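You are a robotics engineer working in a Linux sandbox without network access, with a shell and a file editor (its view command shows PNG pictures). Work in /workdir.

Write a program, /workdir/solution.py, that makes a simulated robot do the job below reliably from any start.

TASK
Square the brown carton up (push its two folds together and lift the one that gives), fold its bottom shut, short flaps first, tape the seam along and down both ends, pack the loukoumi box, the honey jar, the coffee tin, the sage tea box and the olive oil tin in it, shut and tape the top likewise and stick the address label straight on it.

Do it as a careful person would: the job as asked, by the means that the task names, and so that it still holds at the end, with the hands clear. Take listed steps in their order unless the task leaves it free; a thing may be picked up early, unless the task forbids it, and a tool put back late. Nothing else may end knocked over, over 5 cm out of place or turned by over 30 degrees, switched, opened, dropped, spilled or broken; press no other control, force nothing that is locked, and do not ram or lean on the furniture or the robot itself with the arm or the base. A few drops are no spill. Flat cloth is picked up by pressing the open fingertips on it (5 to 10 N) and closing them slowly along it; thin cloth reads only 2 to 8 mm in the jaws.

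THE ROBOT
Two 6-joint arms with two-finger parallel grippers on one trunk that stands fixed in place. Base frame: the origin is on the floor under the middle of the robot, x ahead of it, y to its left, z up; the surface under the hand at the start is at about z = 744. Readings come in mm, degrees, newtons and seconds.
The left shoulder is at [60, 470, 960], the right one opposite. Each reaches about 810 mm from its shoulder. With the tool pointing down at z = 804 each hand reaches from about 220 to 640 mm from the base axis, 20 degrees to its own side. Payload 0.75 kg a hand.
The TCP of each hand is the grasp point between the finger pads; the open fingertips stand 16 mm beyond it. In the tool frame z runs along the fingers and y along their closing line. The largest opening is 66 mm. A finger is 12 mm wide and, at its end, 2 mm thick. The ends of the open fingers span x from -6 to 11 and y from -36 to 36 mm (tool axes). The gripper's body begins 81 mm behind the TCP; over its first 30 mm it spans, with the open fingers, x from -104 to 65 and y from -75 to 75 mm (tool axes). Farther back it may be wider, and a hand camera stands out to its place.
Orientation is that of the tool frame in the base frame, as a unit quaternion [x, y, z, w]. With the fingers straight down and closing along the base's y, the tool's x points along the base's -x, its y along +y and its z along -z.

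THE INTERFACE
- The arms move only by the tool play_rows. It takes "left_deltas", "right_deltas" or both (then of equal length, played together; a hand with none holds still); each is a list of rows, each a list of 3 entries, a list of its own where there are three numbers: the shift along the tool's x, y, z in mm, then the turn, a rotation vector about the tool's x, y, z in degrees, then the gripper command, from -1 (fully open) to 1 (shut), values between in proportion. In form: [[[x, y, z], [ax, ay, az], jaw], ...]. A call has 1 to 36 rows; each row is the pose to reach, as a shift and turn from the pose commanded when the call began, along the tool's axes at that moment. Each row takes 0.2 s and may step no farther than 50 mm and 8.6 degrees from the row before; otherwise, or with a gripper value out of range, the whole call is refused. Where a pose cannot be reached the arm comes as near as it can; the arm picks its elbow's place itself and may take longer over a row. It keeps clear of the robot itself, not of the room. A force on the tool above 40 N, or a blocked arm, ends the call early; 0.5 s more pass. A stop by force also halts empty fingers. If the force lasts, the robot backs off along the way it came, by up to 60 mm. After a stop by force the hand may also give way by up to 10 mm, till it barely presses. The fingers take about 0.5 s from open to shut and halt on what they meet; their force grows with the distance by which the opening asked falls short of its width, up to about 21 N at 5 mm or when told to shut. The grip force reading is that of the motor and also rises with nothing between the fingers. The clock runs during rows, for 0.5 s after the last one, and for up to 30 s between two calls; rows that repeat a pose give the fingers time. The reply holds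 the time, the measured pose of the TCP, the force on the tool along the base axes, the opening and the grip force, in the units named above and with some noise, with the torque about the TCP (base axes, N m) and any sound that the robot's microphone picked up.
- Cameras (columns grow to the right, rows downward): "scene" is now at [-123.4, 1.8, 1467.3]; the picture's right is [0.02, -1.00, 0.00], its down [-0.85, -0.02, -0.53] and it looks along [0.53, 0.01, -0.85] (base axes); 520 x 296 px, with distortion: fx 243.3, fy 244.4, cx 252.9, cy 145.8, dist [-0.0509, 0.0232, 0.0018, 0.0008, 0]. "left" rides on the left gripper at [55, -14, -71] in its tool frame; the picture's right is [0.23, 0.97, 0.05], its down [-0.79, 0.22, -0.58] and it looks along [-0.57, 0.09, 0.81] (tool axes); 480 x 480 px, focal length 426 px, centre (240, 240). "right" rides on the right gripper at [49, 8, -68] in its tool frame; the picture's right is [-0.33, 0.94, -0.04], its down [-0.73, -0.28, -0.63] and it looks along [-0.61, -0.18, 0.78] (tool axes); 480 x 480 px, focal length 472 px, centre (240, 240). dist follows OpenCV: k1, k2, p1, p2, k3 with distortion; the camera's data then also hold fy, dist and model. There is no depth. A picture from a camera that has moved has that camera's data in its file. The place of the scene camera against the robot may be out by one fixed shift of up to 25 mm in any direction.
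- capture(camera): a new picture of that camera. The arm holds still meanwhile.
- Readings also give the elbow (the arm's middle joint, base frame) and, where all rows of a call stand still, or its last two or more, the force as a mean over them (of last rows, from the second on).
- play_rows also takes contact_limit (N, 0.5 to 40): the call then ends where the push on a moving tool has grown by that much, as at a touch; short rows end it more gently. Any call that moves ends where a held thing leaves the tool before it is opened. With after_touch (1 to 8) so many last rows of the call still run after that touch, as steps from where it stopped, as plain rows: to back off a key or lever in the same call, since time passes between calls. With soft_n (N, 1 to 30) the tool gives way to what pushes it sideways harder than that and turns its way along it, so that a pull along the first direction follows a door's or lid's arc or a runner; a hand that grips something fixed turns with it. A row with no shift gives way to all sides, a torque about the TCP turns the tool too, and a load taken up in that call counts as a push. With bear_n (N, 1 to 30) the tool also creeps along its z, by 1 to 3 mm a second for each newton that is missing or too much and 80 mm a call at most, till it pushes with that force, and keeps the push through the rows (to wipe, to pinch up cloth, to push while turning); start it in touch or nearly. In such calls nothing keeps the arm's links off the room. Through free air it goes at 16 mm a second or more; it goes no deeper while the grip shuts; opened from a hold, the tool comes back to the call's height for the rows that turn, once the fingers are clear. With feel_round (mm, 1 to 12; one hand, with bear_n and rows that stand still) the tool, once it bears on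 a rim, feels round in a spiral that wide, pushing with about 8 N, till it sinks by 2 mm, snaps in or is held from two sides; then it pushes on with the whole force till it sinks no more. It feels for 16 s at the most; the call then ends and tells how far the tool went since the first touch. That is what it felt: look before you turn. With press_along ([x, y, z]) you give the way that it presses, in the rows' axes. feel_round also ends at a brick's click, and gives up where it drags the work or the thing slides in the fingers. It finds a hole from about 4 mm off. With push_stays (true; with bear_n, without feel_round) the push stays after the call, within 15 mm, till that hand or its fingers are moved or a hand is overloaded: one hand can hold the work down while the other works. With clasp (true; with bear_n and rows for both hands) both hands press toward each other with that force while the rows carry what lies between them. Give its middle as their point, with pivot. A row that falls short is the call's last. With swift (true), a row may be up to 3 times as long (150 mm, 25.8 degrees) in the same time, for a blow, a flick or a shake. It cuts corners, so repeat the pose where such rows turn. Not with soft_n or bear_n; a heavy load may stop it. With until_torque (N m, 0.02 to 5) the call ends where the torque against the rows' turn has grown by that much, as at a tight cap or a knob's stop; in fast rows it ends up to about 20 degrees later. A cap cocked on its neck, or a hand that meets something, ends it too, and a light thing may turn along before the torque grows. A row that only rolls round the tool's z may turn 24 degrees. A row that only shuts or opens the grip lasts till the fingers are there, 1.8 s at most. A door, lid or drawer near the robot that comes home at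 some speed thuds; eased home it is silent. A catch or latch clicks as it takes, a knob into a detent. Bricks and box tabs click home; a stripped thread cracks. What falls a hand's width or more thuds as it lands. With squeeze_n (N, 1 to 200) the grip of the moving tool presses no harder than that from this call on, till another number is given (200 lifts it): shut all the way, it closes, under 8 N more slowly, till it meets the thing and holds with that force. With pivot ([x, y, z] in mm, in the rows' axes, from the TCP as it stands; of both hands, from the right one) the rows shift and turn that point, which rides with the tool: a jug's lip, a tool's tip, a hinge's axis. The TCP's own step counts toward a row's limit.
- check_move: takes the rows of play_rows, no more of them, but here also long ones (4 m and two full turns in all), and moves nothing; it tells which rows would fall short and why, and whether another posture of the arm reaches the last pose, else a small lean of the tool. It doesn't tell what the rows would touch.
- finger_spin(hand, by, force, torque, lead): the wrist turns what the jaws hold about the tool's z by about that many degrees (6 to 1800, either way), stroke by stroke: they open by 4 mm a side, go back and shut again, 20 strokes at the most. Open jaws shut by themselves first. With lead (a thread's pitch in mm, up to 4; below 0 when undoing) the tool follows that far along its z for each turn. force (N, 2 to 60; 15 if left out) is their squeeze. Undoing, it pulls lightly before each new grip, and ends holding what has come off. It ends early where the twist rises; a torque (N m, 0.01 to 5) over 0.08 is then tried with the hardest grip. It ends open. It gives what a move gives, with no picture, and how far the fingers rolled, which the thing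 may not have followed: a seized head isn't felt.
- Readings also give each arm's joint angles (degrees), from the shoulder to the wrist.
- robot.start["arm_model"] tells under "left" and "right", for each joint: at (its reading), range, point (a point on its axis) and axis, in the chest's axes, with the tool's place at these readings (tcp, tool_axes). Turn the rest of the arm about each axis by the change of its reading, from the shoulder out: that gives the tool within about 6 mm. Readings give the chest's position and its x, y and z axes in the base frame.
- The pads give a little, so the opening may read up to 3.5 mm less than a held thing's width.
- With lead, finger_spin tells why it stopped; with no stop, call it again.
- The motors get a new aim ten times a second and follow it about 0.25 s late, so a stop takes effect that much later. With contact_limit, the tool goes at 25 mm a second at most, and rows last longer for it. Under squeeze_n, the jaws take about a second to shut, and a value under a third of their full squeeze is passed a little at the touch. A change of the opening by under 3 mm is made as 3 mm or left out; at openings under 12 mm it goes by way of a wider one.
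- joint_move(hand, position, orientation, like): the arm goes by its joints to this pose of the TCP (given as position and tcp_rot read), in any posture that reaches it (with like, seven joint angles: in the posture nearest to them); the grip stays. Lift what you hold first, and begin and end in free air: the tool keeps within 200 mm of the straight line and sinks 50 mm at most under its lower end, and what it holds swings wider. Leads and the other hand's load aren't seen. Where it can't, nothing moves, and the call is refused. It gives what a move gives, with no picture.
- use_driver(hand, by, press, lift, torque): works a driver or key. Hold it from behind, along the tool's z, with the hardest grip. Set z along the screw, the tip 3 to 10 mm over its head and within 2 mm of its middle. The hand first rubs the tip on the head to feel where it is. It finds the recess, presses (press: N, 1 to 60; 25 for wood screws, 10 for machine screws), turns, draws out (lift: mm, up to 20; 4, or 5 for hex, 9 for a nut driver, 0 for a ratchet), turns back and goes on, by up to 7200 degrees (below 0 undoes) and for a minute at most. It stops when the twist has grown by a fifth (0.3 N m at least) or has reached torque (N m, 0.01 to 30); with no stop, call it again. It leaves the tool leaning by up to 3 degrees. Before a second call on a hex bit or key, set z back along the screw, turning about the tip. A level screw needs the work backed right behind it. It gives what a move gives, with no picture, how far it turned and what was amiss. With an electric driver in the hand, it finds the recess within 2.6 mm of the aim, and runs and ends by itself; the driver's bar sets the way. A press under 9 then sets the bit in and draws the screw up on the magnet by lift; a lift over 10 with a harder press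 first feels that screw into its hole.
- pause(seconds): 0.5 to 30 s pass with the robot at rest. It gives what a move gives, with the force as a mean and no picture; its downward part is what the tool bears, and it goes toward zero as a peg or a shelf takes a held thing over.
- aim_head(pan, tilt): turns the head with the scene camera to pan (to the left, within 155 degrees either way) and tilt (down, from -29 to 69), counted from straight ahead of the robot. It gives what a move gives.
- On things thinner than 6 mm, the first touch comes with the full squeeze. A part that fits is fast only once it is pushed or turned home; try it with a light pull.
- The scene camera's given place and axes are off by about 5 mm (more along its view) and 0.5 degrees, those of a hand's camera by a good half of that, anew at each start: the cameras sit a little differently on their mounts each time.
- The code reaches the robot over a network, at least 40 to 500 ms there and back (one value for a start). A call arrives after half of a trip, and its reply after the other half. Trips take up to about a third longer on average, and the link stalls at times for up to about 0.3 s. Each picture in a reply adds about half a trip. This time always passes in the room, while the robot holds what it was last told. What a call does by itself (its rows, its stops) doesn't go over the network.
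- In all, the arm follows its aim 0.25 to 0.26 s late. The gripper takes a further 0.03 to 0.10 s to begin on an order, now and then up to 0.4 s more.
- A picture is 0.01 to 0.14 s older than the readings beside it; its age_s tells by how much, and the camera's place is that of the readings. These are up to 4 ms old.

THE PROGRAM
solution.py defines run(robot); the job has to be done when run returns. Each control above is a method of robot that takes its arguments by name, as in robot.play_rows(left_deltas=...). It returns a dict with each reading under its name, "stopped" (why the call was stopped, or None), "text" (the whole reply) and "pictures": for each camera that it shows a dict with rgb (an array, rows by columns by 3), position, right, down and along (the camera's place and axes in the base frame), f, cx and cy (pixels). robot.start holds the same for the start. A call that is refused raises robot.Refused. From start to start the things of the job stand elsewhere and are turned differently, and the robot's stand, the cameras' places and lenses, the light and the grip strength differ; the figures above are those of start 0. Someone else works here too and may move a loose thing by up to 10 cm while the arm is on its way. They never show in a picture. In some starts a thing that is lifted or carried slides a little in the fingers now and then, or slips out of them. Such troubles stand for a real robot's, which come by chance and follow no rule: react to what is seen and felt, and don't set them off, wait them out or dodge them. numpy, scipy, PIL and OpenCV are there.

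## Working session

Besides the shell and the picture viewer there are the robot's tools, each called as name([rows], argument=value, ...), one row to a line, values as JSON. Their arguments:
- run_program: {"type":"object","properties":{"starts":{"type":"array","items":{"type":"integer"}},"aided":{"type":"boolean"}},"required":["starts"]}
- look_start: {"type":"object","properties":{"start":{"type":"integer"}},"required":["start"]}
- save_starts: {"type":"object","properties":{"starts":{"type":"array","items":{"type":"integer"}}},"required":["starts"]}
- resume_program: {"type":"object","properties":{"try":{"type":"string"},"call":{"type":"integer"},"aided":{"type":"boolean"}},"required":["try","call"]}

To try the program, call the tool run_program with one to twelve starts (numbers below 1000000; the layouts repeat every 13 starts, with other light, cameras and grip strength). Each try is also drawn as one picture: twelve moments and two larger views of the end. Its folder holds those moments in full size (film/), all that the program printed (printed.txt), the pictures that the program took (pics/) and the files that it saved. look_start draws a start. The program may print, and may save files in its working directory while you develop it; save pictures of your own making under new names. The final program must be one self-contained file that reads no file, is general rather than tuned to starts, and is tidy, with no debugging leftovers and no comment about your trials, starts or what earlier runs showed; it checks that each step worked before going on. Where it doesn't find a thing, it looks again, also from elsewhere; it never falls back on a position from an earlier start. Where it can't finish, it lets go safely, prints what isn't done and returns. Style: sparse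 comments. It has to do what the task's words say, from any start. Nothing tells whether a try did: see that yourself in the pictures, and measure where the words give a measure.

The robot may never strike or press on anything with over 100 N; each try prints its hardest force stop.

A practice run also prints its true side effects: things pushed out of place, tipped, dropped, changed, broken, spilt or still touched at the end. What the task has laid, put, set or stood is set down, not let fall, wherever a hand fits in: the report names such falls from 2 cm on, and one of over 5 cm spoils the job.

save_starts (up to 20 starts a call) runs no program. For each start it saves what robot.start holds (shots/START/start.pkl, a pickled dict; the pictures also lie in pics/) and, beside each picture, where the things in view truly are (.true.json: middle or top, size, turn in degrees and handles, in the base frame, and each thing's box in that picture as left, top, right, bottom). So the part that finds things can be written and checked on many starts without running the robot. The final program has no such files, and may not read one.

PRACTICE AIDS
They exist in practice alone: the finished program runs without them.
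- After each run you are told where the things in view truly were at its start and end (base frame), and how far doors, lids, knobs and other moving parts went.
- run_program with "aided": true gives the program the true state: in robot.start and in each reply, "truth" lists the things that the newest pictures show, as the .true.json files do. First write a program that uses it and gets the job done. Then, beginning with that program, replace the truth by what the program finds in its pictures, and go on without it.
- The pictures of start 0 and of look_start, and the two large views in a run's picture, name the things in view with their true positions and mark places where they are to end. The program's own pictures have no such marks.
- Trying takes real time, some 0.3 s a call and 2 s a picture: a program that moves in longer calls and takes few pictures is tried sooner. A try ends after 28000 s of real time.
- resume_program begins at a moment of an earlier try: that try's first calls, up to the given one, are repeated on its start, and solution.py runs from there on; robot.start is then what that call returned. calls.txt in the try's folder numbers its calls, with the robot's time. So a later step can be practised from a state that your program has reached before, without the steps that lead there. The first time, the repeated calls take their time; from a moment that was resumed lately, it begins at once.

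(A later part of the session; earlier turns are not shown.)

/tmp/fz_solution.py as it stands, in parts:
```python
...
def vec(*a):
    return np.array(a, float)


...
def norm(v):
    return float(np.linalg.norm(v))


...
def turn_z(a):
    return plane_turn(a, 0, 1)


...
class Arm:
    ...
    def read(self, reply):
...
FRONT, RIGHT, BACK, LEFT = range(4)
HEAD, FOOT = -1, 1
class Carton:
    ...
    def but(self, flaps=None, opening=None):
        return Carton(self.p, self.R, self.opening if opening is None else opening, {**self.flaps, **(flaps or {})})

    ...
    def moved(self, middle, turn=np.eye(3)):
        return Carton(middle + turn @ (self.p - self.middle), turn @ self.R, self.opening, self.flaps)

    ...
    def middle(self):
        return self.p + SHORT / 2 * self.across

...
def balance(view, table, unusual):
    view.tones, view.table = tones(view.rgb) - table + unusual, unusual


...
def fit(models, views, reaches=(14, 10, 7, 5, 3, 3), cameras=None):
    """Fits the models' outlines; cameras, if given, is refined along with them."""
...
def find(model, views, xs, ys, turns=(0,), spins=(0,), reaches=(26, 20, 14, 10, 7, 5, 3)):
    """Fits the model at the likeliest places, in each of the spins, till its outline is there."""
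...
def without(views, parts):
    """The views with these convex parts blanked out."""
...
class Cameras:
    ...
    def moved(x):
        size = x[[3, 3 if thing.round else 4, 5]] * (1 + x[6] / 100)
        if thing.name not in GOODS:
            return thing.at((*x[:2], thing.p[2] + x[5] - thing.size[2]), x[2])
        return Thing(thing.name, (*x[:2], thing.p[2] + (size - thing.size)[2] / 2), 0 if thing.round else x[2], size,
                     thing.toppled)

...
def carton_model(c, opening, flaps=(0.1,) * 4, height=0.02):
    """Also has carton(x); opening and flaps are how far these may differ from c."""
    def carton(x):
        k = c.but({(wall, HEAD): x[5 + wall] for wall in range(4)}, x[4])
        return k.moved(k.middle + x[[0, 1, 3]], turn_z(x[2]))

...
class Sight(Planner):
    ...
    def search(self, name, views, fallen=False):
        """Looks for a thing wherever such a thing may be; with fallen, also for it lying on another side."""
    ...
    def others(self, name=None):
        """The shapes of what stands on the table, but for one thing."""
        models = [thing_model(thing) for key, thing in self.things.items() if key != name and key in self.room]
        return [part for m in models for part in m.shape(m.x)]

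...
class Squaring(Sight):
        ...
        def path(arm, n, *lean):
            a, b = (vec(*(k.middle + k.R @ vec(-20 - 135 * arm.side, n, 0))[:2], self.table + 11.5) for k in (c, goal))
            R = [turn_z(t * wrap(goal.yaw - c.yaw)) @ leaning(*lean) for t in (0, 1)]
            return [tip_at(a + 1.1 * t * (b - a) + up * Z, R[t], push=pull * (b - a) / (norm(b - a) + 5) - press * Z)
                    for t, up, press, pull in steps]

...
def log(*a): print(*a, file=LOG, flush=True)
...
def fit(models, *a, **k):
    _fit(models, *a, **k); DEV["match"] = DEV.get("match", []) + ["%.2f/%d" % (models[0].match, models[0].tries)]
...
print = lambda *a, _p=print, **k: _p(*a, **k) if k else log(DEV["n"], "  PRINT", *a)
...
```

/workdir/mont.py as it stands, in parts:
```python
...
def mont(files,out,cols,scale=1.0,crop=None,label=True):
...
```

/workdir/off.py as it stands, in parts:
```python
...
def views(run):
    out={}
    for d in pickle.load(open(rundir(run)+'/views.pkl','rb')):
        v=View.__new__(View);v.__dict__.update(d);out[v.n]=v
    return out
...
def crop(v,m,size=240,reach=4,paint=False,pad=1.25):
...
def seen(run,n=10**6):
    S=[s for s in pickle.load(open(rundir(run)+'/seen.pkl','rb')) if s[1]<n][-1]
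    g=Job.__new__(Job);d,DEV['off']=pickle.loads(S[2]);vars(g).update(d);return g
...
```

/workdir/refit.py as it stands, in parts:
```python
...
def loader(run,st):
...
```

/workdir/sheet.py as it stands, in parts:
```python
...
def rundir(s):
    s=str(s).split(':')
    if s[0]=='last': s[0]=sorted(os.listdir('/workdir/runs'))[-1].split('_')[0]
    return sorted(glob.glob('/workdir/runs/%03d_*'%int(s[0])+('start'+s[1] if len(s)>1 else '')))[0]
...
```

View /workdir/v/a.png

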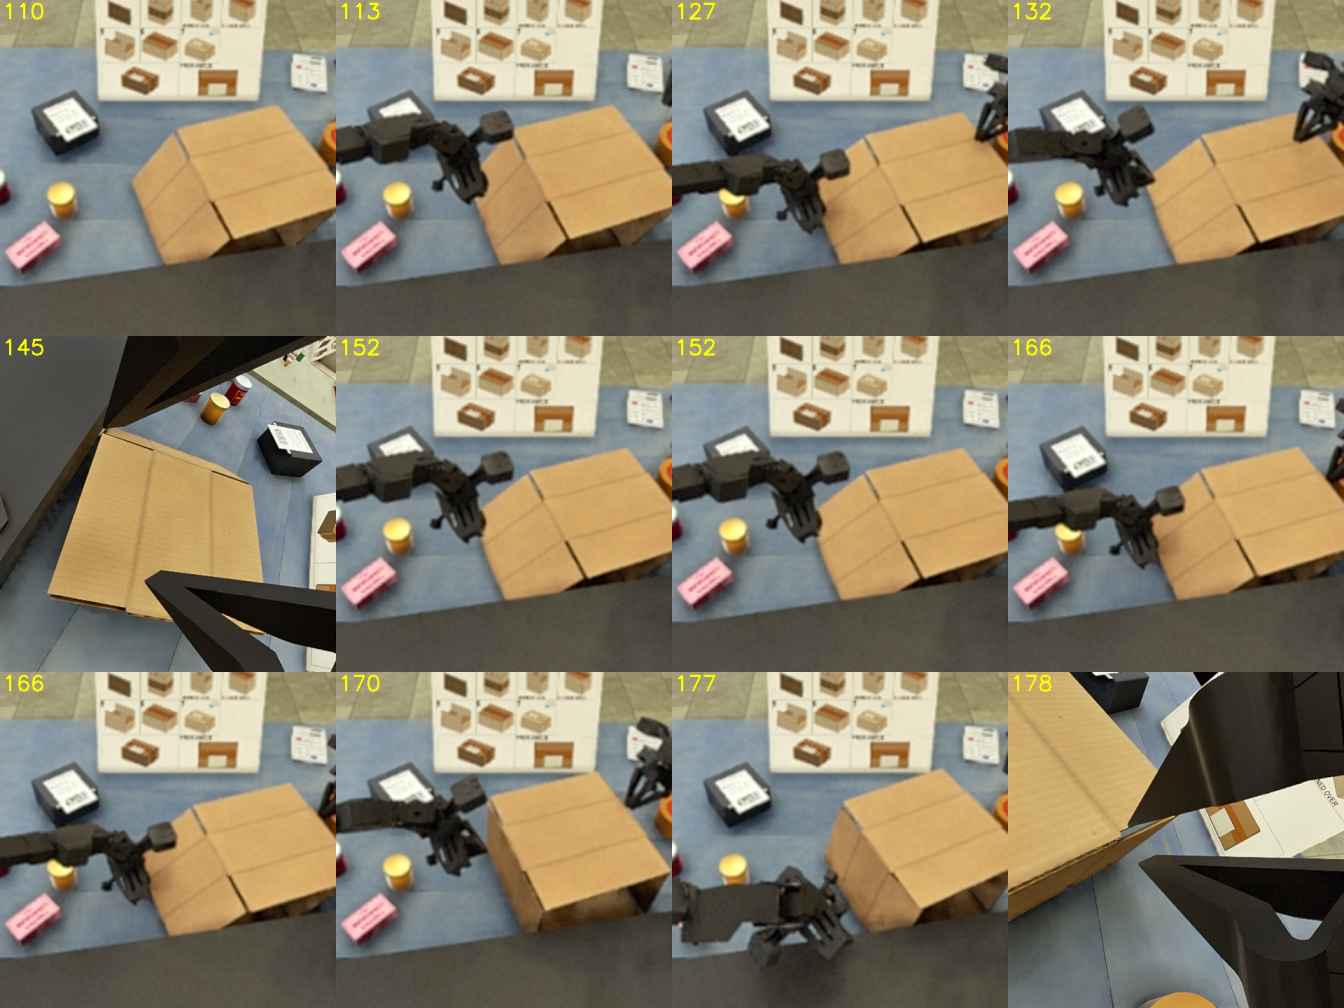

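```bash
cd /workdir && cat fuzz; cat fuzz.py 2>/dev/null | head -120; cat refit.py | head -50; cat e1.py e2.py
```

```text
#!/bin/bash
# fuzz FROM TO
cd /workdir; export OMP_NUM_THREADS=1 OPENBLAS_NUM_THREADS=1; cp solution.py /tmp/fz_solution.py
echo "$@" | tr ' ' '\n' | xargs -P2 -I{} sh -c 'FUZZ={} SOL=/tmp/fz_solution.py python3 dry.py 0 > /tmp/fz{}.txt 2>&1'
for k in "$@"; do if grep -q -E "FAIL|TROUBLE" /tmp/dryf$k/log.txt; then echo "$k $(grep FUZZ /tmp/dryf$k/log.txt) :: $(grep TROUBLE /tmp/dryf$k/log.txt | cut -d' ' -f5- | uniq -c | tr -s ' \n' ' ' | cut -c1-200) $(grep FAIL /tmp/dryf$k/log.txt | cut -c1-200)"; fi; done
from off import *
def loader(run,st):
    g=Job(NoRobot(st));P=rundir(f'{run}:{st}')+'/pics/'
    def ld(f,q0=None):
        d=json.load(open(f[:-3]+'json'));d['rgb']=cv2.imread(f)[:,:,::-1];h=f[:-4].split('_')[-1];arm=getattr(g,h,None)
        if arm:
            v=View(d);R=v.R@arm.mount[1].T;qs=postures(h,v.p-R@arm.mount[0],R)
            arm.q=max(qs,key=margin) if q0 is None else min(qs,key=lambda q:norm(wrap(q-q0)))
            arm.true_q=arm.q+joint_error(arm.trim,own_weight(h,arm.q))
        v=View(d,arm)
        if g.cameras: g.cameras.place([v]);balance(v,*g.tints[v.hand])
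        v.free=clear_of_arms(v,g.arms)
        for a in g.arms: a.true_q=a.solve(vec(330,480*a.side,1040),DOWN)
        return v
    F=sorted(glob.glob(P+'*.png'))[3:28];Q=SURVEY['left']+SURVEY['right']+[None]
    for a in g.arms: a.true_q=a.solve(vec(330,480*a.side,1040),DOWN)
    V=[ld(f,q and vec(*q)) for f,q in zip(F,Q)];g.table=744.;g.tour=lambda:V;g.call=g.park=g.jump=lambda *a,**k:None
    try: g.survey()
    except Exception as e: print('EX',e)
    return g,V,lambda n:ld(glob.glob(P+f'{n:03d}_*.png')[0])
if __name__=='__main__':
    g,V,ld=loader(138,220);TR=shot(220)[1];print(g.table)
    for k in GOODS: print(k,g.things[k].p,g.things[k].size,TR[k]['centre'],TR[k]['size'])
    t=g.things['coffee tin'];m=thing_model(t);ims=[im for im in (crop(v,m,200) for v in V) if im is not None][:12]
    for n in (405,428,454,478,500,522):
        v=ld(n);m=thing_model(t.at((358,28,t.p[2]),0));m.spread[:3]=6;fit([m],[v],(14,10,6,4,3));print(n,m.match,m.x);ims.append(crop(v,m,200))
    mont(ims,'v/a.png',6,1)
def main(robot):
    g=Job(robot);g.find_things()
    for f in PH: f(g)
    return g
def drops(g,ks):
    a=g.right
    for k in ks:
        g.attempt(g.take_gun)
        W=g.gun_path(g.gun_home,*g.gun_hold)
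        g.move(a,*W[6:k+1],step=12,turn=3)
        g.jaws(a,jaw_for(30),5);a.load=0
        g.let_go();g.look();log('DROP',k,fresh().get(GUN))
        g.attempt(g.take_gun)
        g.put_gun_back();log('BACK',fresh().get(GUN))
    return g
def main(robot):
    return drops(restore(robot,'127_start209',159),(8,10,8,8,7))
```

```bash
cd /workdir && cat src/dev.py; cat mk mkf after lg; ls *.py | tr '\n' ' '; nproc
```

```text
import pickle, json, os, time, traceback, glob
np.set_printoptions(precision=1, suppress=True, linewidth=190)
LOG = open("log.txt", "w")
REC, VIEWS, TRUTH, STATES, SEEN = [], [], {}, {}, []
DEV = dict(n=0, moved=0, off=None, t0=time.time())
DRY = os.getcwd().startswith("/tmp/dry")
def log(*a): print(*a, file=LOG, flush=True)
def ff(a): return " ".join("%.0f" % k for k in np.atleast_1d(a)).replace("-0", "0")
_call, _look, _check = Rig.call, Sight.look, Rig.check
def dev_call(self, name, **kw):
    DEV["n"] += 1
    r = _call(self, name, **kw)
    for t in r.get("truth", []) if name == "capture" else []:
        TRUTH[t["name"]] = dict(t, n=DEV["n"])
    if name != "capture":
        DEV["moved"] = DEV["n"]
        REC.append(dict(n=DEV["n"], f=name, kw=kw, r={k: v for k, v in r.items() if k not in ("truth", "text")}))
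        if r.get("stopped") or r.get("heard"): log(DEV["n"], "  !!", r.get("stopped") or "", r.get("heard") or "")
    return r
def dev_check(self, reply, arms):
    for a in arms:
        log(DEV["n"], a.name[0], "p", a.p.round(), "e", a.p - a.aim.p, logm(a.R @ a.aim.R.T), "q", a.q.round(), "F", a.force.round(), "w", a.width)
        REC[-1][a.name] = dict(q=a.q, true_q=a.true_q, aim_q=a.aim_q, sent=a.sent, p=a.p, R=a.R, aim=(a.aim.p, a.aim.R, a.aim.push), trail=a.trail)
    _check(self, reply, arms)
def fresh(): return {k: t for k, t in TRUTH.items() if t["n"] >= DEV["moved"]}
def dev_look(self, arm=None):
    v = _look(self, arm)
    v.n, v.truth = DEV["n"], fresh()
    VIEWS.append(dict(vars(v), tones=None, maps={}))
    log(DEV["n"], "pic", arm.name if arm else "scene")
    return v
Rig.call, Sight.look, Rig.check = dev_call, dev_look, dev_check
NAMES = dict(front=FRONT, right=RIGHT, back=BACK, left=LEFT)
def true_carton(guess, truth=None):
    pts, flaps, opening = {}, {}, None
    for k, t in (truth or fresh()).items():
        w = k.split()
        if w[1:2] != ["carton"] or w[-1] == "inside": continue
        key = FRONT if len(w) == 2 else NAMES[w[2]] if w[3] == "wall" else (NAMES[w[2]], HEAD if w[3] == "bottom" else FOOT)
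        pts[key] = mine(t["centre"])
        if isinstance(key, tuple): flaps[key] = t["now"]
        elif key: opening = 180 - t["now"] if key == BACK else t["now"]
    if len(pts) < 3 or opening is None: return None
    B = Carton(np.zeros(3), np.eye(3), opening).but(flaps).boards()
    m, w = np.array([B[k].p for k in pts]), np.array(list(pts.values()))
    R = Rotation.align_vectors(w - w.mean(0), m - m.mean(0))[0].as_matrix()
    c = Carton(w.mean(0) - R @ m.mean(0), R, opening, {k: flaps.get(k, np.nan) for k in guess.flaps})
    return max([c, c.half_turned(), c.upended(), c.upended().half_turned()], key=lambda k: np.trace(k.R.T @ guess.R))
def mine(p):
    return vec(*p) if DEV["off"] is None else DEV["off"][0] @ p + DEV["off"][1]
def tell(c):
    if c is None: return "-"
    return f"({ff(c.middle)}) y{c.yaw:.0f} t{np.degrees(np.arccos(min(1, abs(c.R[2]).max()))):.0f} o{c.opening:.0f} H[{ff([c.flaps[w,HEAD] for w in range(4)])}]"
def diff(c, t):
    if t is None: return ""
    return f"({ff(c.middle - t.middle)}) y{c.yaw - t.yaw:.1f} o{c.opening - t.opening:.0f} H[{ff([c.flaps[w,HEAD] - t.flaps[w,HEAD] for w in range(4)])}]"
_fit = fit
def fit(models, *a, **k):
    _fit(models, *a, **k); DEV["match"] = DEV.get("match", []) + ["%.2f/%d" % (models[0].match, models[0].tries)]
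def state(g): return pickle.dumps(({k: v for k, v in vars(g).items() if k != "robot"} | dict(sights=[]), DEV["off"]))
def real(g): return not isinstance(g, Rehearsal)
def wrapped(cls, name, after=None, keep=False):
    old = getattr(cls, name)
    def new(g, *a, **k):
        if not real(g): return old(g, *a, **k)
        n = DEV["n"]
        if keep:
            STATES.setdefault(n, state(g)); log(f"== {n} {name} {' '.join(x if isinstance(x, str) else ff(x) for x in a if isinstance(x, (str, int, float, np.ndarray)))} {time.time() - DEV['t0']:.0f}s")
        else: SEEN.append((name, n, state(g), pickle.dumps(a))); DEV["match"] = []
        r = None
        try:
            r = old(g, *a, **k); return r
        except Trouble as e:
            DEV.get("last") is e or log(DEV["n"], "  TROUBLE", name, e); DEV["last"] = e; raise
        finally:
            if after: after(g, r, *a)
    setattr(cls, name, new)
def ms(): m = DEV["match"]; return " ".join(m[:1] + sorted(m[1:])[-1:])
def after_survey(g, r):
    k = [k for k in g.things if k in TRUTH]
    if len(k) > 2:
        m, w = np.array([TRUTH[n]["centre"] for n in k]), np.array([g.things[n].p for n in k])
        R = turn_z(logm(Rotation.align_vectors((w - w.mean(0)) * [1, 1, 0], (m - m.mean(0)) * [1, 1, 0])[0].as_matrix())[2])
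        DEV["off"] = R, w.mean(0) - R @ m.mean(0); log("   found", len(k), "off", ff((w - m).mean(0)), "worst", ff(np.abs(w - m @ R.T - DEV["off"][1]).max(0)), "C", diff(g.carton, true_carton(g.carton, TRUTH)))
def after_carton(g, r, *a): log("   C", DEV["n"], tell(g.carton), ms(), "err", diff(g.carton, true_carton(g.carton)))
def after_thing(g, r, name):
    t = fresh().get(name); log("   T", DEV["n"], name, r and ff(r.p), r and r.toppled and "toppled %s y%.0f" % (ff(r.size), r.yaw) or "", ms(), t and r and "err " + ff(r.p - mine(t["centre"])) + " tilt %s" % t["tilt"])
def after_confirm(g, r, arm, th, *a):
    t = fresh().get(th.name); log("   conf", DEV["n"], r is not None and ff(r), ms(), t and "true " + ff(mine(t["centre"]) - th.p))
def true_roller(g):
    t = fresh().get(GUN)
    if not t: return None
    R = g.right; c, h = R.R.T @ (mine(t['centre']) - R.p), R.R.T @ (mine(t['handles'][0]) - R.p)
    u = unit((c - h) * [1, 0, 1]); G = np.column_stack([u, Y, np.cross(u, Y)])
    return h - G @ vec(-96, -16.5, 29) + G @ ROLLER
def after_gun(g, r):
    t = true_roller(g); log("   G", DEV["n"], ff(g.gun[0] + g.gun[1] @ ROLLER), ms(), t is not None and "true " + ff(t))
def spy(g):
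    if DRY or not TRUTH or not SPY: return
    g.look(); k = true_carton(g.carton); s = tell(k); t = fresh().get(GUN)
    if g.gun and k and t:
        cc, h = mine(t['centre']), mine(t['handles'][0]); a, n = k.R[:, 0], k.R[:, 2]
        r = rot(n, -18.3) @ unit(cc - h) * 236.5 + h - k.middle - 64.5 * Z; u = rot(n, -10) @ unit(cc - h)
        s += ' roller s %.0f z %.0f o %.0f lean %.0f' % (r @ a, r[2], r @ n, np.degrees(np.arctan2(-u @ a, -u[2])))
    elif k: s += " tips " + " | ".join(ff((a.tip - k.middle) @ k.R) for a in g.arms)
    log("   spy", DEV["n"], s, "F", ff(g.left.force), "|", ff(g.right.force))
def inside(g, *a):
    if not DRY and TRUTH: g.look()
    c = true_carton(g.carton) or g.carton
    log("   in", *[f"{k[:3]}({ff(((mine(t['centre']) - c.middle) @ c.R)[[0, 2]])}) y{wrap(t['yaw'] - c.yaw, 180):.0f} t{t['tilt']:.0f} z{t['foot_top_z'][0] - g.table:.0f}" for k, t in fresh().items() if k in GOODS and norm(t["centre"] - c.middle) < 150])
Job.spy, SPY, Job.debug = spy, True, lambda g, *a: real(g) and log("   dbg", *[x if isinstance(x, str) else ff(x) for x in a])
if DRY:
    expect = lambda h, w: h or w.startswith(("missed", "the ")) or (_ for _ in ()).throw(Trouble(w))
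    for k in ("see_carton", "see_thing", "see_gun", "confirm", "check_carton", "check_thing"): setattr(Sight, k, getattr(Rehearsal, k))
    Taping.check_strip = Rehearsal.check_strip; Labelling.see_label = Rehearsal.see_label; Sight.find_carton = Rehearsal.see_carton
    def dry_survey(g):
        seed = os.environ.get("FUZZ")
        if not seed: vars(g).update(pickle.load(open(f"/workdir/cal/g{os.environ['ST']}.pkl", "rb")))
        else:
            r = np.random.default_rng(int(seed)); F = open("/workdir/cal/fuzz.txt").read().split(); f = F[int(seed) % len(F)]
            v = pickle.loads(pickle.load(open(f, "rb"))[61])[0]; w = pickle.loads(pickle.load(open(r.choice(F), "rb"))[61])[0]
            vars(g).update(v, left=w["left"], right=w["right"], arms=w["arms"])
            name = r.choice([*GOODS, *GOODS, GUN]); t = g.things[name]; del g.room[name]
            for _ in range(200):
                p = t.p + r.uniform(70, 100) * turn_z(r.uniform(0, 360))[:, 0]
                if min(g.room_at(p), distance(p, g.carton.boxes())) > min(t.size[0], 220) / 2 + 15: break
            else: p = t.p
            g.note(t.at(p, t.yaw + r.uniform(-20, 20) * (not t.round))); log("FUZZ", f.split("/")[-2], name, ff(t.p[:2]), "to", ff(p[:2]))
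            for a in g.arms: g.robot.put(a.name, *a.sent, np.insert(a.q, 2, 0).tolist())
        for a in g.arms:
            if a.sent is None: a.read(g.robot.start); a.adrift, a.sent = True, a.told
        [g.park(a) for a in g.arms]
    Sight.survey = dry_survey
else:
    for k, f in dict(see_carton=after_carton, find_carton=after_carton, see_thing=after_thing, confirm=after_confirm, see_gun=after_gun).items(): wrapped(Sight, k, f)
for k, f in dict(survey=after_survey, drag=None, unfold=None, lock=None, stand_up=None, lay_over=None, slide=None, pack=inside, bring_near=None, stand_again=None, draw_out=None, fold_left_flap=None,
                 fold_flaps=None, square_up=None, at_best_spot=None, shut=None, tape_other_end=None, fill=None, address=None, lay_strip=None, take_label=None, lay_label=None, seek=None, let_go=None).items(): wrapped(Job, k, f, True)
_choose, _travel = Planner.choose, Planner.travel
def dev_choose(self, arm, options, *a, **k):
    w, q = _choose(self, arm, options, *a, **k); z = w[-1].R[:, 2]
    if real(self): DEV[tuple(q[0])] = ("   chose", arm.name[0], options.index(w), "of", len(options), "score %.1f gap %.1f" % self.rating, "tilt %.0f toward %.0f" % (np.degrees(np.arccos(min(1, -z[2]))), heading(z)), q[-1].round())
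    return w, q
def dev_travel(self, arm, goal, *a, **k):
    if tuple(goal) in DEV: log(*DEV.pop(tuple(goal)))
    _travel(self, arm, goal, *a, **k)
Planner.choose, Planner.travel = dev_choose, dev_travel
_play = Rig.play
def dev_play(self, rows, options):
    n = DEV.get("slow")
    if not n or sys._getframe(1).f_code.co_name == "travel": return _play(self, rows, options)
    for k in range(0, len(next(iter(rows.values()))) - 1, n):
        _play(self, {a: r[k:k + n + 1] for a, r in rows.items()}, options); spy(self)
        for a in DEV.get("cams", ""): self.look(self.left if a == "l" else self.right)
Rig.play = dev_play
import sys, types
for _k in (Arm, Way, Box, Carton, Thing, Cameras):
    _k.__module__ = "off"; setattr(sys.modules.setdefault("off", types.ModuleType("off")), _k.__name__, _k)
def restore(robot, run, call):
    d = glob.glob(f"/workdir/runs/{run}")[0]; g = Job.__new__(Job); g.gun_home = None
    STATES.update({k: v for k, v in pickle.load(open(d + "/states.pkl", "rb")).items() if k <= call})
    v, DEV["off"] = pickle.loads(STATES[call]); vars(g).update(v, robot=robot); DEV["n"] = DEV["moved"] = call
    for a in g.arms:
        if DRY: robot.put(a.name, *a.sent, np.insert(a.q, 2, 0).tolist())
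        else: a.read(robot.start)
        if a.sent is None: a.adrift, a.sent = True, a.told
    if "tints" not in v: g.tints = {h: (b, np.zeros(3, np.float32)) for h, b in g.blue.items()}
    TRUTH["x"] = dict(n=-1)
    return g
print = lambda *a, _p=print, **k: _p(*a, **k) if k else log(DEV["n"], "  PRINT", *a)
def run(robot):
    try:
        g = main(robot)
        STATES[DEV["n"]] = state(g); log(f"== {DEV['n']} end {time.time() - DEV['t0']:.0f}s")
    except Exception:
        e = traceback.format_exc().split("\n"); log("FAIL " + " > ".join(k for k in (l.split(" in ")[-1] for l in e if l.startswith("  File")) if k not in "run main <lambda> new at_best_spot dev_play dev_check move_both <genexpr> dev_choose dev_travel".split()), e[-2])
    for k, v in dict(rec=REC, views=VIEWS, states=STATES, seen=SEEN).items(): pickle.dump(v, open(k + ".pkl", "wb"))
#!/bin/bash
cd /workdir; cat src/{kin,calib,motion,plan,carton,fit,sight,square,turn,pack,shut,tape,label,job,dev}.py ph.py "$@" > solution.py; python3 -m py_compile solution.py
#!/bin/bash
cd /workdir; cat src/{kin,calib,motion,plan,carton,fit,sight,square,turn,pack,shut,tape,label,job}.py | grep -v -e '# DEV' -e '^ *self.spy()' -e '^ *self.debug(' > solution.py; python3 -m py_compile solution.py; wc -l solution.py
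#!/bin/bash
cd /workdir; date; r=${1:-$(ls -d runs/*_start* | tail -1 | cut -c6-8)}; echo $r; ./sm $r 130 16; for d in runs/${r}_*; do grep '^   in' $d/log.txt | tail -1; done
#!/bin/bash
cd /workdir; d=$(python3 -c "from sheet import rundir;print(rundir('${1:-last}'))"); sed -E 's/\. /  /g; s/\.\]/]/g; s/ +/ /g; s/\[ /[/g' $d/log.txt
ba.py c220.py cdata.py cmp1.py ctest.py ctest2.py ctest3.py ctest4.py design.py dry.py e1.py e2.py e3.py e4.py e5.py e6.py e7.py e8.py e9.py ed.py ends.py f7.py f8.py final_124.py final_138.py final_139.py jq.py layout.py maps.py margins.py mkcal.py mont.py off.py ph.py pick.py pp.py ratio.py refit.py rmap.py sc.py sce.py sheet.py sizes.py solution.py sv.py t.py t1.py t165.py t2.py t220.py t3.py t4.py t5.py t6.py t7.py tsz.py zoom.py 2
```

```bash
cd /workdir && cat > lk.py <<'E'
import glob,re,numpy as np
R=[]
for f in sorted(glob.glob('runs/1[0-3][0-9]_*/log.txt')+glob.glob('runs/09[0-9]_*/log.txt')):
    L=open(f).read().split('\n')
    for i,l in enumerate(L):
        if l.startswith('== ') and ' lock' in l:
            try:
                a=next(x for x in L[i::-1] if x.startswith('   C '));b=next(x for x in L[i:] if x.startswith('   C '))
                sp=[x for x in L[i::-1] if x.startswith('   spy')][0]
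            except (StopIteration,IndexError): continue
            def P(s):
                m=re.search(r'\((-?\d+) (-?\d+) (-?\d+)\) y(-?\d+) t\d+ o(\d+) H\[(.*?)\]',s);x,y,z,yaw,o=map(float,m.groups()[:5])
                u=np.array([np.cos(np.radians(yaw)),np.sin(np.radians(yaw))]);return np.array([x,y])-80*np.cos(np.radians(o))*u,yaw,o,m[6].split()[3]
            (p,y,o,_),(q,y2,o2,h)=P(a),P(b)
            R.append((np.linalg.norm(q-p),y2-y,o,o2,h,f.split('/')[1],sp.split('|')[1].split('F')[0] if '|' in sp else '',b.split('err')[-1]))
R.sort(key=lambda r:-(r[0]+2*abs(r[1])))
print(len(R))
for r in R[:22]: print('%.0f y%.0f o%.0f->%.0f h%s'%r[:5],*r[5:])
import collections
for n in (-30,0,30):
    S=[r for r in R if len(r[6].split())==3 and abs(float(r[6].split()[1])-n)<15];print(n,len(S),np.mean([r[0] for r in S]).round(1),np.mean([r[1] for r in S]).round(1))
E
python3 lk.py
```

```text
77
42 y-12 o93->75 h36 124_start68  128 -28 73   (-1 0 -2) y-0.2 o-1 H[4 1 1 11]
37 y-12 o93->79 h35 112_start185  128 -28 73   (-1 0 -2) y-0.6 o-0 H[2 0 1 6]
31 y-11 o93->80 h35 101_start48  126 -32 77   (-1 1 -1) y-0.1 o0 H[3 1 1 6]
41 y-6 o94->77 h36 115_start187  124 0 73   (-2 1 -3) y-0.9 o-1 H[3 1 -1 9]
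34 y-9 o93->79 h36 119_start198  129 -31 74   (-3 -1 -2) y-0.3 o-1 H[3 1 1 6]
35 y-8 o94->78 h36 115_start194  125 -28 73   (-2 -1 -2) y-0.4 o-1 H[4 0 1 7]
31 y-10 o93->80 h36 097_start20  127 -32 75   (0 0 -2) y0.1 o-0 H[3 1 1 7]
33 y-8 o93->79 h36 121_start164  129 -24 74   (-4 -2 -3) y0.0 o-1 H[3 1 -1 6]
33 y-8 o93->79 h36 109_start171  124 -29 75   (-1 0 -2) y-0.1 o-1 H[3 1 1 7]
33 y-8 o93->79 h36 127_start202  124 -27 74   (-1 0 -2) y0.0 o-1 H[4 1 1 6]
27 y-11 o91->81 h35 099_start29  131 -32 75   (-1 0 -1) y-0.4 o-1 H[1 0 -1 5]
30 y-9 o92->79 h36 115_start190  127 -26 75   (-2 -1 -3) y0.2 o-1 H[4 1 -1 7]
30 y-8 o92->80 h36 109_start176  125 -27 74   (-1 0 -2) y-0.1 o-1 H[3 0 1 6]
34 y-6 o94->78 h36 108_start181  126 -25 74   (-2 -1 -2) y-0.4 o-1 H[4 0 1 7]
29 y-8 o92->79 h36 115_start191  125 -28 77   (-2 1 -1) y0.3 o-1 H[3 1 -1 7]
30 y-7 o92->79 h36 112_start171  125 -29 75   (-1 0 -2) y-0.3 o-1 H[3 1 1 6]
24 y-10 o85->84 h36 116_start188  137 -43 61   (0 1 0) y0.1 o0 H[1 0 0 1]
27 y-8 o93->79 h36 093_start20  128 -32 75   (-1 0 -2) y-0.1 o-1 H[3 0 1 6]
29 y-7 o94->78 h36 109_start174  123 2 73   (-4 0 -3) y-0.5 o-1 H[3 1 -1 10]
21 y-9 o93->79 h36 124_start165  123 -29 77   (-1 1 -1) y0.0 o-0 H[4 1 1 7]
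27 y-6 o92->81 h36 097_start23  129 -29 75   (-3 0 -2) y-0.5 o-0 H[3 1 0 2]
23 y-8 o92->78 h36 121_start64  127 -31 74   (-1 -1 -2) y0.1 o-1 H[4 0 0 7]
-30 55 24.4 -5.4
0 16 21.7 -2.2
30 6 25.2 -1.7
```

save_starts(starts=[224,227,228])

```text
shots/224: start.pkl, pics/000_scene.true.json, pics/000_right.true.json, pics/000_left.true.json
shots/227: start.pkl, pics/000_scene.true.json, pics/000_right.true.json, pics/000_left.true.json
shots/228: start.pkl, pics/000_scene.true.json, pics/000_right.true.json, pics/000_left.true.json
```

```bash
cd /workdir && cat off.py; sed -n '/^class Model/,/^def find/p' src/fit.py; sed -n '/^def carton_parts/,/^def gun_parts/p' src/fit.py | head -60
```

```text
import pickle,sys,os,glob
from sheet import rundir
from mont import mont
for f in ('kin','calib','motion','plan','carton','fit','sight','square','turn','pack','shut','tape','label','job'): exec(open(f'/workdir/src/{f}.py').read())
np.set_printoptions(precision=1,suppress=True,linewidth=190)
def views(run):
    out={}
    for d in pickle.load(open(rundir(run)+'/views.pkl','rb')):
        v=View.__new__(View);v.__dict__.update(d);out[v.n]=v
    return out
def ortho(v,o,e1,e2,r1,r2,s=3,grid=20):
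    A,B=np.meshgrid(np.arange(r1[0],r1[1],1/s),np.arange(r2[1],r2[0],-1/s))
    u=v.project(o+A.reshape(-1,1)*e1+B.reshape(-1,1)*e2).astype(np.float32).reshape(*A.shape,2)
    im=cv2.remap(v.rgb[:,:,::-1],u,None,cv2.INTER_CUBIC);im=(255*(im/255.)**.7).astype(np.uint8);g=im.copy()
    for k in range(-1000,1000,grid):
        x=int((k-r1[0])*s);y=int((r2[1]-k)*s)
        cv2.line(g,(x,0),(x,9999),(0,255,0),1);cv2.line(g,(0,y),(9999,y),(0,255,0),1)
    im=cv2.addWeighted(im,.75,g,.25,0)
    for k in range(-1000,1000,grid):
        cv2.putText(im,str(k),(int((k-r1[0])*s),10),0,.35,(0,255,255));cv2.putText(im,str(k),(0,int((r2[1]-k)*s)),0,.35,(0,255,255))
    return im
import json
def shot(st):
    S=pickle.load(open(f'/workdir/shots/{st}/start.pkl','rb'));TR={}
    for f in glob.glob(f'/workdir/shots/{st}/pics/*.true.json'):
        d=json.load(open(f))
        for t in (d if isinstance(d,list) else d['things']): TR[t['name']]=t
    return S,TR
def cal(s):
    d=pickle.load(open(f'/workdir/cal/{s}.pkl','rb'));V=[]
    for k in d['V']:
        v=View.__new__(View);v.__dict__.update(k);v.told=(v.p,v.R);v.maps={};V.append(v)
    d['V']=V;return d
def crop(v,m,size=240,reach=4,paint=False,pad=1.25):
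    P=m.points(m.x);W,n=outline(v,m.shape(m.x),m.covered)
    if len(n)<8: return None
    u=W@v.project(P);c=(u.min(0)+u.max(0))/2;w=np.ptp(u,axis=0).max()*pad+10;k=size/w
    A=np.array([[k,0,size/2-k*c[0]],[0,k,size/2-k*c[1]]])
    src=(255*(v.rgb[:,:,::-1]/255.)**.75).astype(np.uint8) if not paint else np.dstack([(painted(v,m.paints)*255).astype(np.uint8)]*3)
    src=src.copy();src[~v.free]=src[~v.free]//2+np.uint8([60,0,60])
    im=cv2.warpAffine(src,A,(size,size),flags=cv2.INTER_CUBIC)
    for p in u: cv2.circle(im,tuple((p*k+A[:,2]).round().astype(int)),1,(0,255,0),-1)
    for p in edges(v,m,reach)[2]: cv2.circle(im,tuple((p*k+A[:,2]).round().astype(int)),0,(0,0,255),-1)
    cv2.putText(im,str(getattr(v,'n',''))+(v.hand or 's')[0],(2,12),0,.45,(0,255,255));return im
class NoRobot:
    class Refused(Exception): pass
    def __init__(s,st): s.start=shot(st)[0]
def stock(s,cls=None):
    d=cal(s);V=d['V'];g=(cls or Sight)(NoRobot(s));g.table=744.;g.cameras=Cameras(d['trims'],d['cov']);return (g,V,d['TR'],*g.take_stock(V))
def job(s):
    g=Job.__new__(Job);vars(g).update(pickle.load(open(f'/workdir/cal/g{s}.pkl','rb')));return g
WHY=[]
def why(g=None):
    """explain failures of choose"""
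    old=Planner.choose
    def new(s,arm,options,boxes=(),width=None,*a,**k):
        try: return old(s,arm,options,boxes,width,*a,**k)
        except Trouble as e:
            if not options: raise
            p,R=np.array([[w.p for w in o] for o in options]),np.array([[w.R for w in o] for o in options]);q=postures(arm.name,p-arm.trim[6:9],R);q=q.reshape(-1,*q.shape[2:])
            m=margin(q-arm.trim[:6]).min(-1);ok=(m>2.5)&(np.abs(q[...,4]).min(-1)>8)&(np.abs(np.diff(q,axis=1)).max((1,2),initial=0)<75)
            if not ok.any(): qq=q[m.argmax()];mm=np.minimum(qq-LIMITS[:,0],LIMITS[:,1]-qq);WHY.append((arm.name[0],'lim',round(m.max()),*map(int,np.unravel_index(mm.argmin(),mm.shape))));raise
            best=None
            for qq in q[ok][:60]:
                worst=[]
                for i,x in enumerate(qq):
                    c,r,l=arm_balls(arm,x,arm.width if width is None else width)
                    bs=boxes[i] if len(boxes) and isinstance(boxes[0],list) else boxes
                    for n,b in [('platform',PLATFORM)]+[(n,b) for n,v in s.room.items() for b in v]+list(enumerate(bs)):
                        d=np.where(l>b.touch,distance(c,[b])-r,999);worst.append((round(d.min()),i,str(n),int(d.argmin())))
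                    d=np.where(l>30,c[:,2]-r-s.table,999);worst.append((round(d.min()),i,'table',int(d.argmin())))
                best=max(best or min(worst),min(worst))
            WHY.append((arm.name[0],best[2][:4],best[0],best[1],best[3]));raise
    Planner.choose=new
DEV={}
_d=open('/workdir/src/dev.py').read()
exec(_d[_d.index('def ff('):_d.index('_call, _look')]+_d[_d.index('NAMES ='):_d.index('_fit = fit')])

def tr(f):
    WHY.clear()
    try: f();return 'ok'
    except Trouble as e: return ' / '.join(ff2(max([w for w in WHY if w[0]==h],key=lambda w:w[2])) for h in 'lr' if any(w[0]==h for w in WHY)) or str(e)
def ff2(w): return ' '.join(map(str,w))
def state(d,n=None):
    d=f'/tmp/dry{d}' if isinstance(d,int) else rundir(d);S=pickle.load(open(d+'/states.pkl','rb'));g=Job.__new__(Job);v,DEV['off']=pickle.loads(S[max(S) if n is None else n]);vars(g).update(v);return g
def seen(run,n=10**6):
    S=[s for s in pickle.load(open(rundir(run)+'/seen.pkl','rb')) if s[1]<n][-1]
    g=Job.__new__(Job);d,DEV['off']=pickle.loads(S[2]);vars(g).update(d);return g
Job.debug=Job.spy=lambda *a:None
class Model:
    """shape(x) gives the corners of convex parts; x is expected within spread of its first value."""

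    covered = False    # whether the last part is unpainted and in front of the others

    def __init__(self, shape, x, spread, *paints):
        self.shape, self.paints, self.spread = shape, paints, vec(*spread)
        self.x, self.mean = vec(*x), vec(*x)
        self.hits = self.tries = 0

    @property
    def match(self):
        return self.hits / (self.tries + 3)

    def points(self, x):
        return np.vstack(self.shape(x))


def outline(view, parts, covered=False):
    """Places on the outline, as weights of the corners, and their outward normals."""
    mask, first, spans, pixels = np.zeros(view.free.shape, np.uint8), 0, [], view.project(np.vstack(parts))
    for part in parts:
        u = pixels[first:first + len(part)]
        if ((part - view.p) @ view.R[:, 2]).min() > 25:
            cover = covered and part is parts[-1]
            hull = cv2.convexHull(u.astype(np.float32), clockwise=cover, returnPoints=False)[:, 0]
            cv2.fillConvexPoly(mask, u[hull].round().astype(np.int32), 1 - cover)
            ends = np.r_[0, np.cumsum(np.linalg.norm(u[np.roll(hull, -1)] - u[hull], axis=1))]
            at = np.interp(np.arange(1, ends[-1], 6 if view.hand else 1.5), ends, np.arange(len(ends)))
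            k = at.astype(int)
            spans += zip(first + hull[k], first + np.roll(hull, -1)[k], at - k)
        first += len(part)
    if not spans:
        return np.zeros((0, first)), np.zeros((0, 2))
    i, j, t = map(np.array, zip(*spans))
    way = pixels[j] - pixels[i]
    at, normal = pixels[i] + t[:, None] * way, way[:, ::-1] * [1, -1] / np.linalg.norm(way, axis=1, keepdims=True)
    outside, inside = pick(mask, at + 2 * normal), pick(mask, at - 2 * normal)
    ok = (outside < 0.2) & (inside >= 0.8 * covered) & (pick(view.free, at) > 0.99)
    every = np.eye(first)
    return every[i[ok]] * (1 - t[ok, None]) + every[j[ok]] * t[ok, None], normal[ok]


def edges(view, model, reach):
    """Where the paint ends, within reach (mm) of the outline: corner weights, normals, pixels, places tried."""
    parts = model.shape(model.x)
    weights, normal = outline(view, parts, model.covered)
    if not len(normal):
        return weights, normal, normal, 0
    points = np.vstack(parts)
    at = weights @ view.project(points)
    n = int(np.clip(reach * view.focal[0] / norm(points.mean(0) - view.p), 2, 60)) + 4
    steps, rows = np.arange(-n, n + 1.0), np.arange(len(at))
    line = at[:, None] + steps[:, None] * normal[:, None]
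    paint, free = pick(painted(view, model.paints), line), pick(view.free, line)
    drop = cv2.filter2D(paint, -1, np.float32([[1, 1, 1, 0, -1, -1, -1]]) / 3) * cv2.erode(free, np.ones((1, 7)))
    run = np.cumsum((paint - 0.35) * free, 1)
    beyond = (np.maximum.accumulate(run[:, ::-1], 1)[:, ::-1] - run) / n
    best = 4 + (drop * (1 - 0.4 * (steps / n) ** 2) - 2 * beyond)[:, 4:-4].argmax(1)
    near = pick(view.rgb, line[rows[:, None], best[:, None] + np.arange(-4, 5)])
    slope = np.maximum(np.einsum("nkc,nc->nk", near[:, :-2] - near[:, 2:], near[:, 1] - near[:, -2]), 0)
    peak = 1 + slope[:, 1:-1].argmax(1)
    a, b, c = (slope[rows, peak + k] for k in (-1, 0, 1))
    offset = steps[best] + peak - 3 + np.clip((c - a) / np.maximum(4 * b - 2 * a - 2 * c, 1), -1, 1)
    ok = (drop - beyond)[rows, best] > 0.42
    return weights[ok], normal[ok], (at + offset[:, None] * normal)[ok], len(at)


def fit(models, views, reaches=(14, 10, 7, 5, 3, 3), cameras=None):
    """Fits the models' outlines; cameras, if given, is refined along with them."""
    sizes = np.cumsum([0] + [len(m.x) for m in models])
    own = sizes[-1]
    for reach in reaches:
        H = np.diag(np.r_[np.concatenate([m.spread ** -2 for m in models]), np.zeros(len(cameras.x) if cameras else 0)])
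        g = np.r_[np.concatenate([(m.x - m.mean) / m.spread ** 2 for m in models]), np.zeros(len(H) - own)]
        if cameras:
            H[own:, own:], g[own:] = cameras.sure, cameras.sure @ (cameras.x - cameras.mean)
        nudged = [cameras.nudged(v) if cameras else ([], []) for v in views]
        for m, first in zip(models, sizes):
            points = m.points(m.x)
            moved = np.array([m.points(m.x + 0.01 * e) for e in np.eye(len(m.x))])
            m.hits = m.tries = 0
            for v, (columns, others) in zip(views, nudged):
                weights, normal, seen, tries = edges(v, m, reach)
                u = v.project(points)
                r = ((weights @ u - seen) * normal).sum(1)
                rates = np.array([*v.project(moved.reshape(-1, 3)).reshape(len(m.x), -1, 2),
                                  *[o.project(points) for o in others]]) - u
                J = 100 * ((weights @ rates) * normal).sum(2)
                zoom = v.focal[0] / np.linalg.norm(weights @ points - v.p, axis=1)
                trust = (0.5 if v.hand else 2) / (1 if cameras else 1 + zoom ** 3)
                w = trust / (1 + (r / (0.5 + 0.25 * reach * zoom)) ** 2)
                k = np.r_[first:first + len(m.x), own + np.array(columns, int)]
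                H[np.ix_(k, k)] += (J * w) @ J.T
                g[k] += (J * w) @ r
                m.hits, m.tries = m.hits + (np.abs(r) < 0.7 + 1.5 * zoom).sum(), m.tries + tries
        step = -np.linalg.solve(H, g)
        for m, first in zip(models, sizes):
            m.x = m.x + step[first:first + len(m.x)]
        if cameras:
            cameras.x = cameras.x + step[own:]
            cameras.place(views)


def likely_places(model, views, xs, ys, turns):
    """Values of x, which begins with place and yaw, at which the model has more of its paint than around."""
    shifts, shares = grid(xs, ys), []
    for turn in turns:
        parts = model.shape(model.x + turn * (np.arange(len(model.x)) == 2))
        inner = np.vstack([p.mean(0) + k * (p[::1 + len(p) // 9] - p.mean(0)) for p in parts
                           for k in ((0.7,) if np.ptp(p, axis=0).max() < 350 else (0.3, 0.6, 0.8, 0.93))])
        places = (np.column_stack([shifts, np.zeros(len(shifts))])[:, None] + inner).reshape(-1, 3)
        yes, count = 0, 0.5 * len(inner)
        for v in views:
            u = v.project(places).reshape(len(shifts), -1, 2)
            yes = yes + pick(v.free * painted(v, model.paints), u).sum(1) * (1 if v.hand else 2)
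            count = count + pick(0.3 + 0.7 * v.free, u).sum(1) * (1 if v.hand else 2)
        shares.append(yes / count)
    share = np.max(shares, 0).reshape(len(xs), -1).astype(np.float32)
    span = int(1.5 * np.ptp(inner[:, :2], axis=0).max() / (xs[1] - xs[0])) | 1
    merit = (share - 0.7 * cv2.morphologyEx(share, cv2.MORPH_OPEN, np.ones((span, span)))).ravel()
    while merit.max() > 0.05:
        k = merit.argmax()
        merit[np.linalg.norm(shifts - shifts[k], axis=1) < 35] = 0
        yield model.x + np.r_[shifts[k], turns[np.argmax(shares, 0)[k]], np.zeros(len(model.x) - 3)]


def find(model, views, xs, ys, turns=(0,), spins=(0,), reaches=(26, 20, 14, 10, 7, 5, 3)):
def carton_parts(c):
    return [corners(b.p, b.R, 2 * b.half) for b in c.boxes()]


def carton_model(c, opening, flaps=(0.1,) * 4, height=0.02):
    """Also has carton(x); opening and flaps are how far these may differ from c."""
    def carton(x):
        k = c.but({(wall, HEAD): x[5 + wall] for wall in range(4)}, x[4])
        return k.moved(k.middle + x[[0, 1, 3]], turn_z(x[2]))

    model = Model(lambda x: carton_parts(carton(x)), [0, 0, 0, 0, c.opening, *c.head],
                  [30, 30, 15, height, opening, *flaps], "brown")
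    model.carton = carton
    return model
```

```bash
cd /workdir && cat > t227.py <<'E'
from refit import *
def picno(run,st):
    d=rundir(f'{run}:{st}');F=sorted(glob.glob(d+'/pics/*.png'),key=lambda f:int(os.path.basename(f).split('_')[0]))[3:]
    C=[l.split() for l in open(d+'/calls.txt') if l.split()[-1]=='capture'];return {int(c[0]):int(os.path.basename(f).split('_')[0]) for c,f in zip(C,F)}
def hyp(g,V,c,ims=None,wide=False):
    out=[]
    for a in (30,4):
        m=carton_model(c.but({(LEFT,HEAD):a},81),5,[.6,.6,.6,3.6]);W=without(V,g.others())
        if wide: m=find(m,W,range(-70,71,14),range(-70,71,14),range(-30,31,10))
        else: fit([m],W,(26,20,14,10,7,5,3))
        out.append('%.2f/%d o%.0f f%.0f'%(m.match,m.tries,m.x[4],m.x[8]))
        if ims is not None: ims+=[i for i in (crop(v,m,300) for v in W) if i is not None]
    m=carton_model(m.carton(m.x).but({(LEFT,HEAD):30}),5,[.6,.6,.6,15]);fit([m],W,(26,20,14,10,7,5,3));out.append('%.2f f%.0f'%(m.match,m.x[8]))
    return out
if __name__=='__main__':
    g,V,ld=loader(140,227);P=picno(140,227);ims=[]
    c=g.carton.but(opening=81);c=c.moved(vec(370,-290,c.middle[2]),turn_z(-70-c.yaw))
    print(hyp(g,[ld(P[177]),ld(P[178])],c,ims,True))
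    for r in ['124:68','112:185','115:187','119:198','109:174','116:188','127:202','121:64']:
        r=r;L=open(rundir(r)+'/log.txt').read().split('\n');i=next(i for i,l in enumerate(L) if l.startswith('== ') and ' lock' in l);n=int(next(l for l in L[i:] if l.startswith('   C ')).split()[1])
        g=seen(r,n);V=views(r);k=max(j for j in V if j<=n and not V[j].hand);W=[V[j] for j in range(k,n+1)]
        for v in W: balance(v,*g.tints[v.hand])
        print(r,[v.hand for v in W],hyp(g,W,g.carton,ims if r=='124:68' else None))
    mont(ims,'v/a.png',5,1)
E
python3 t227.py
```

```text
['0.73/386 o76 f29', '0.71/399 o76 f8', '0.73 f21']
124:68 [None, 'left', 'right'] ['0.82/349 o75 f30', '0.78/358 o75 f6', '0.80 f28']
112:185 [None, 'left', 'right'] ['0.80/309 o79 f29', '0.80/307 o79 f7', '0.82 f20']
115:187 [None, 'left', 'right'] ['0.78/265 o77 f30', '0.78/269 o77 f7', '0.78 f30']
119:198 [None, 'left', 'right'] ['0.66/277 o79 f30', '0.66/278 o79 f4', '0.66 f30']Traceback (most recent call last):
  File "/workdir/t227.py", line 22, in <module>
    for v in W: balance(v,*g.tints[v.hand])
                           ^^^^^^^
AttributeError: 'Job' object has no attribute 'tints'. Did you mean: 'things'?
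```

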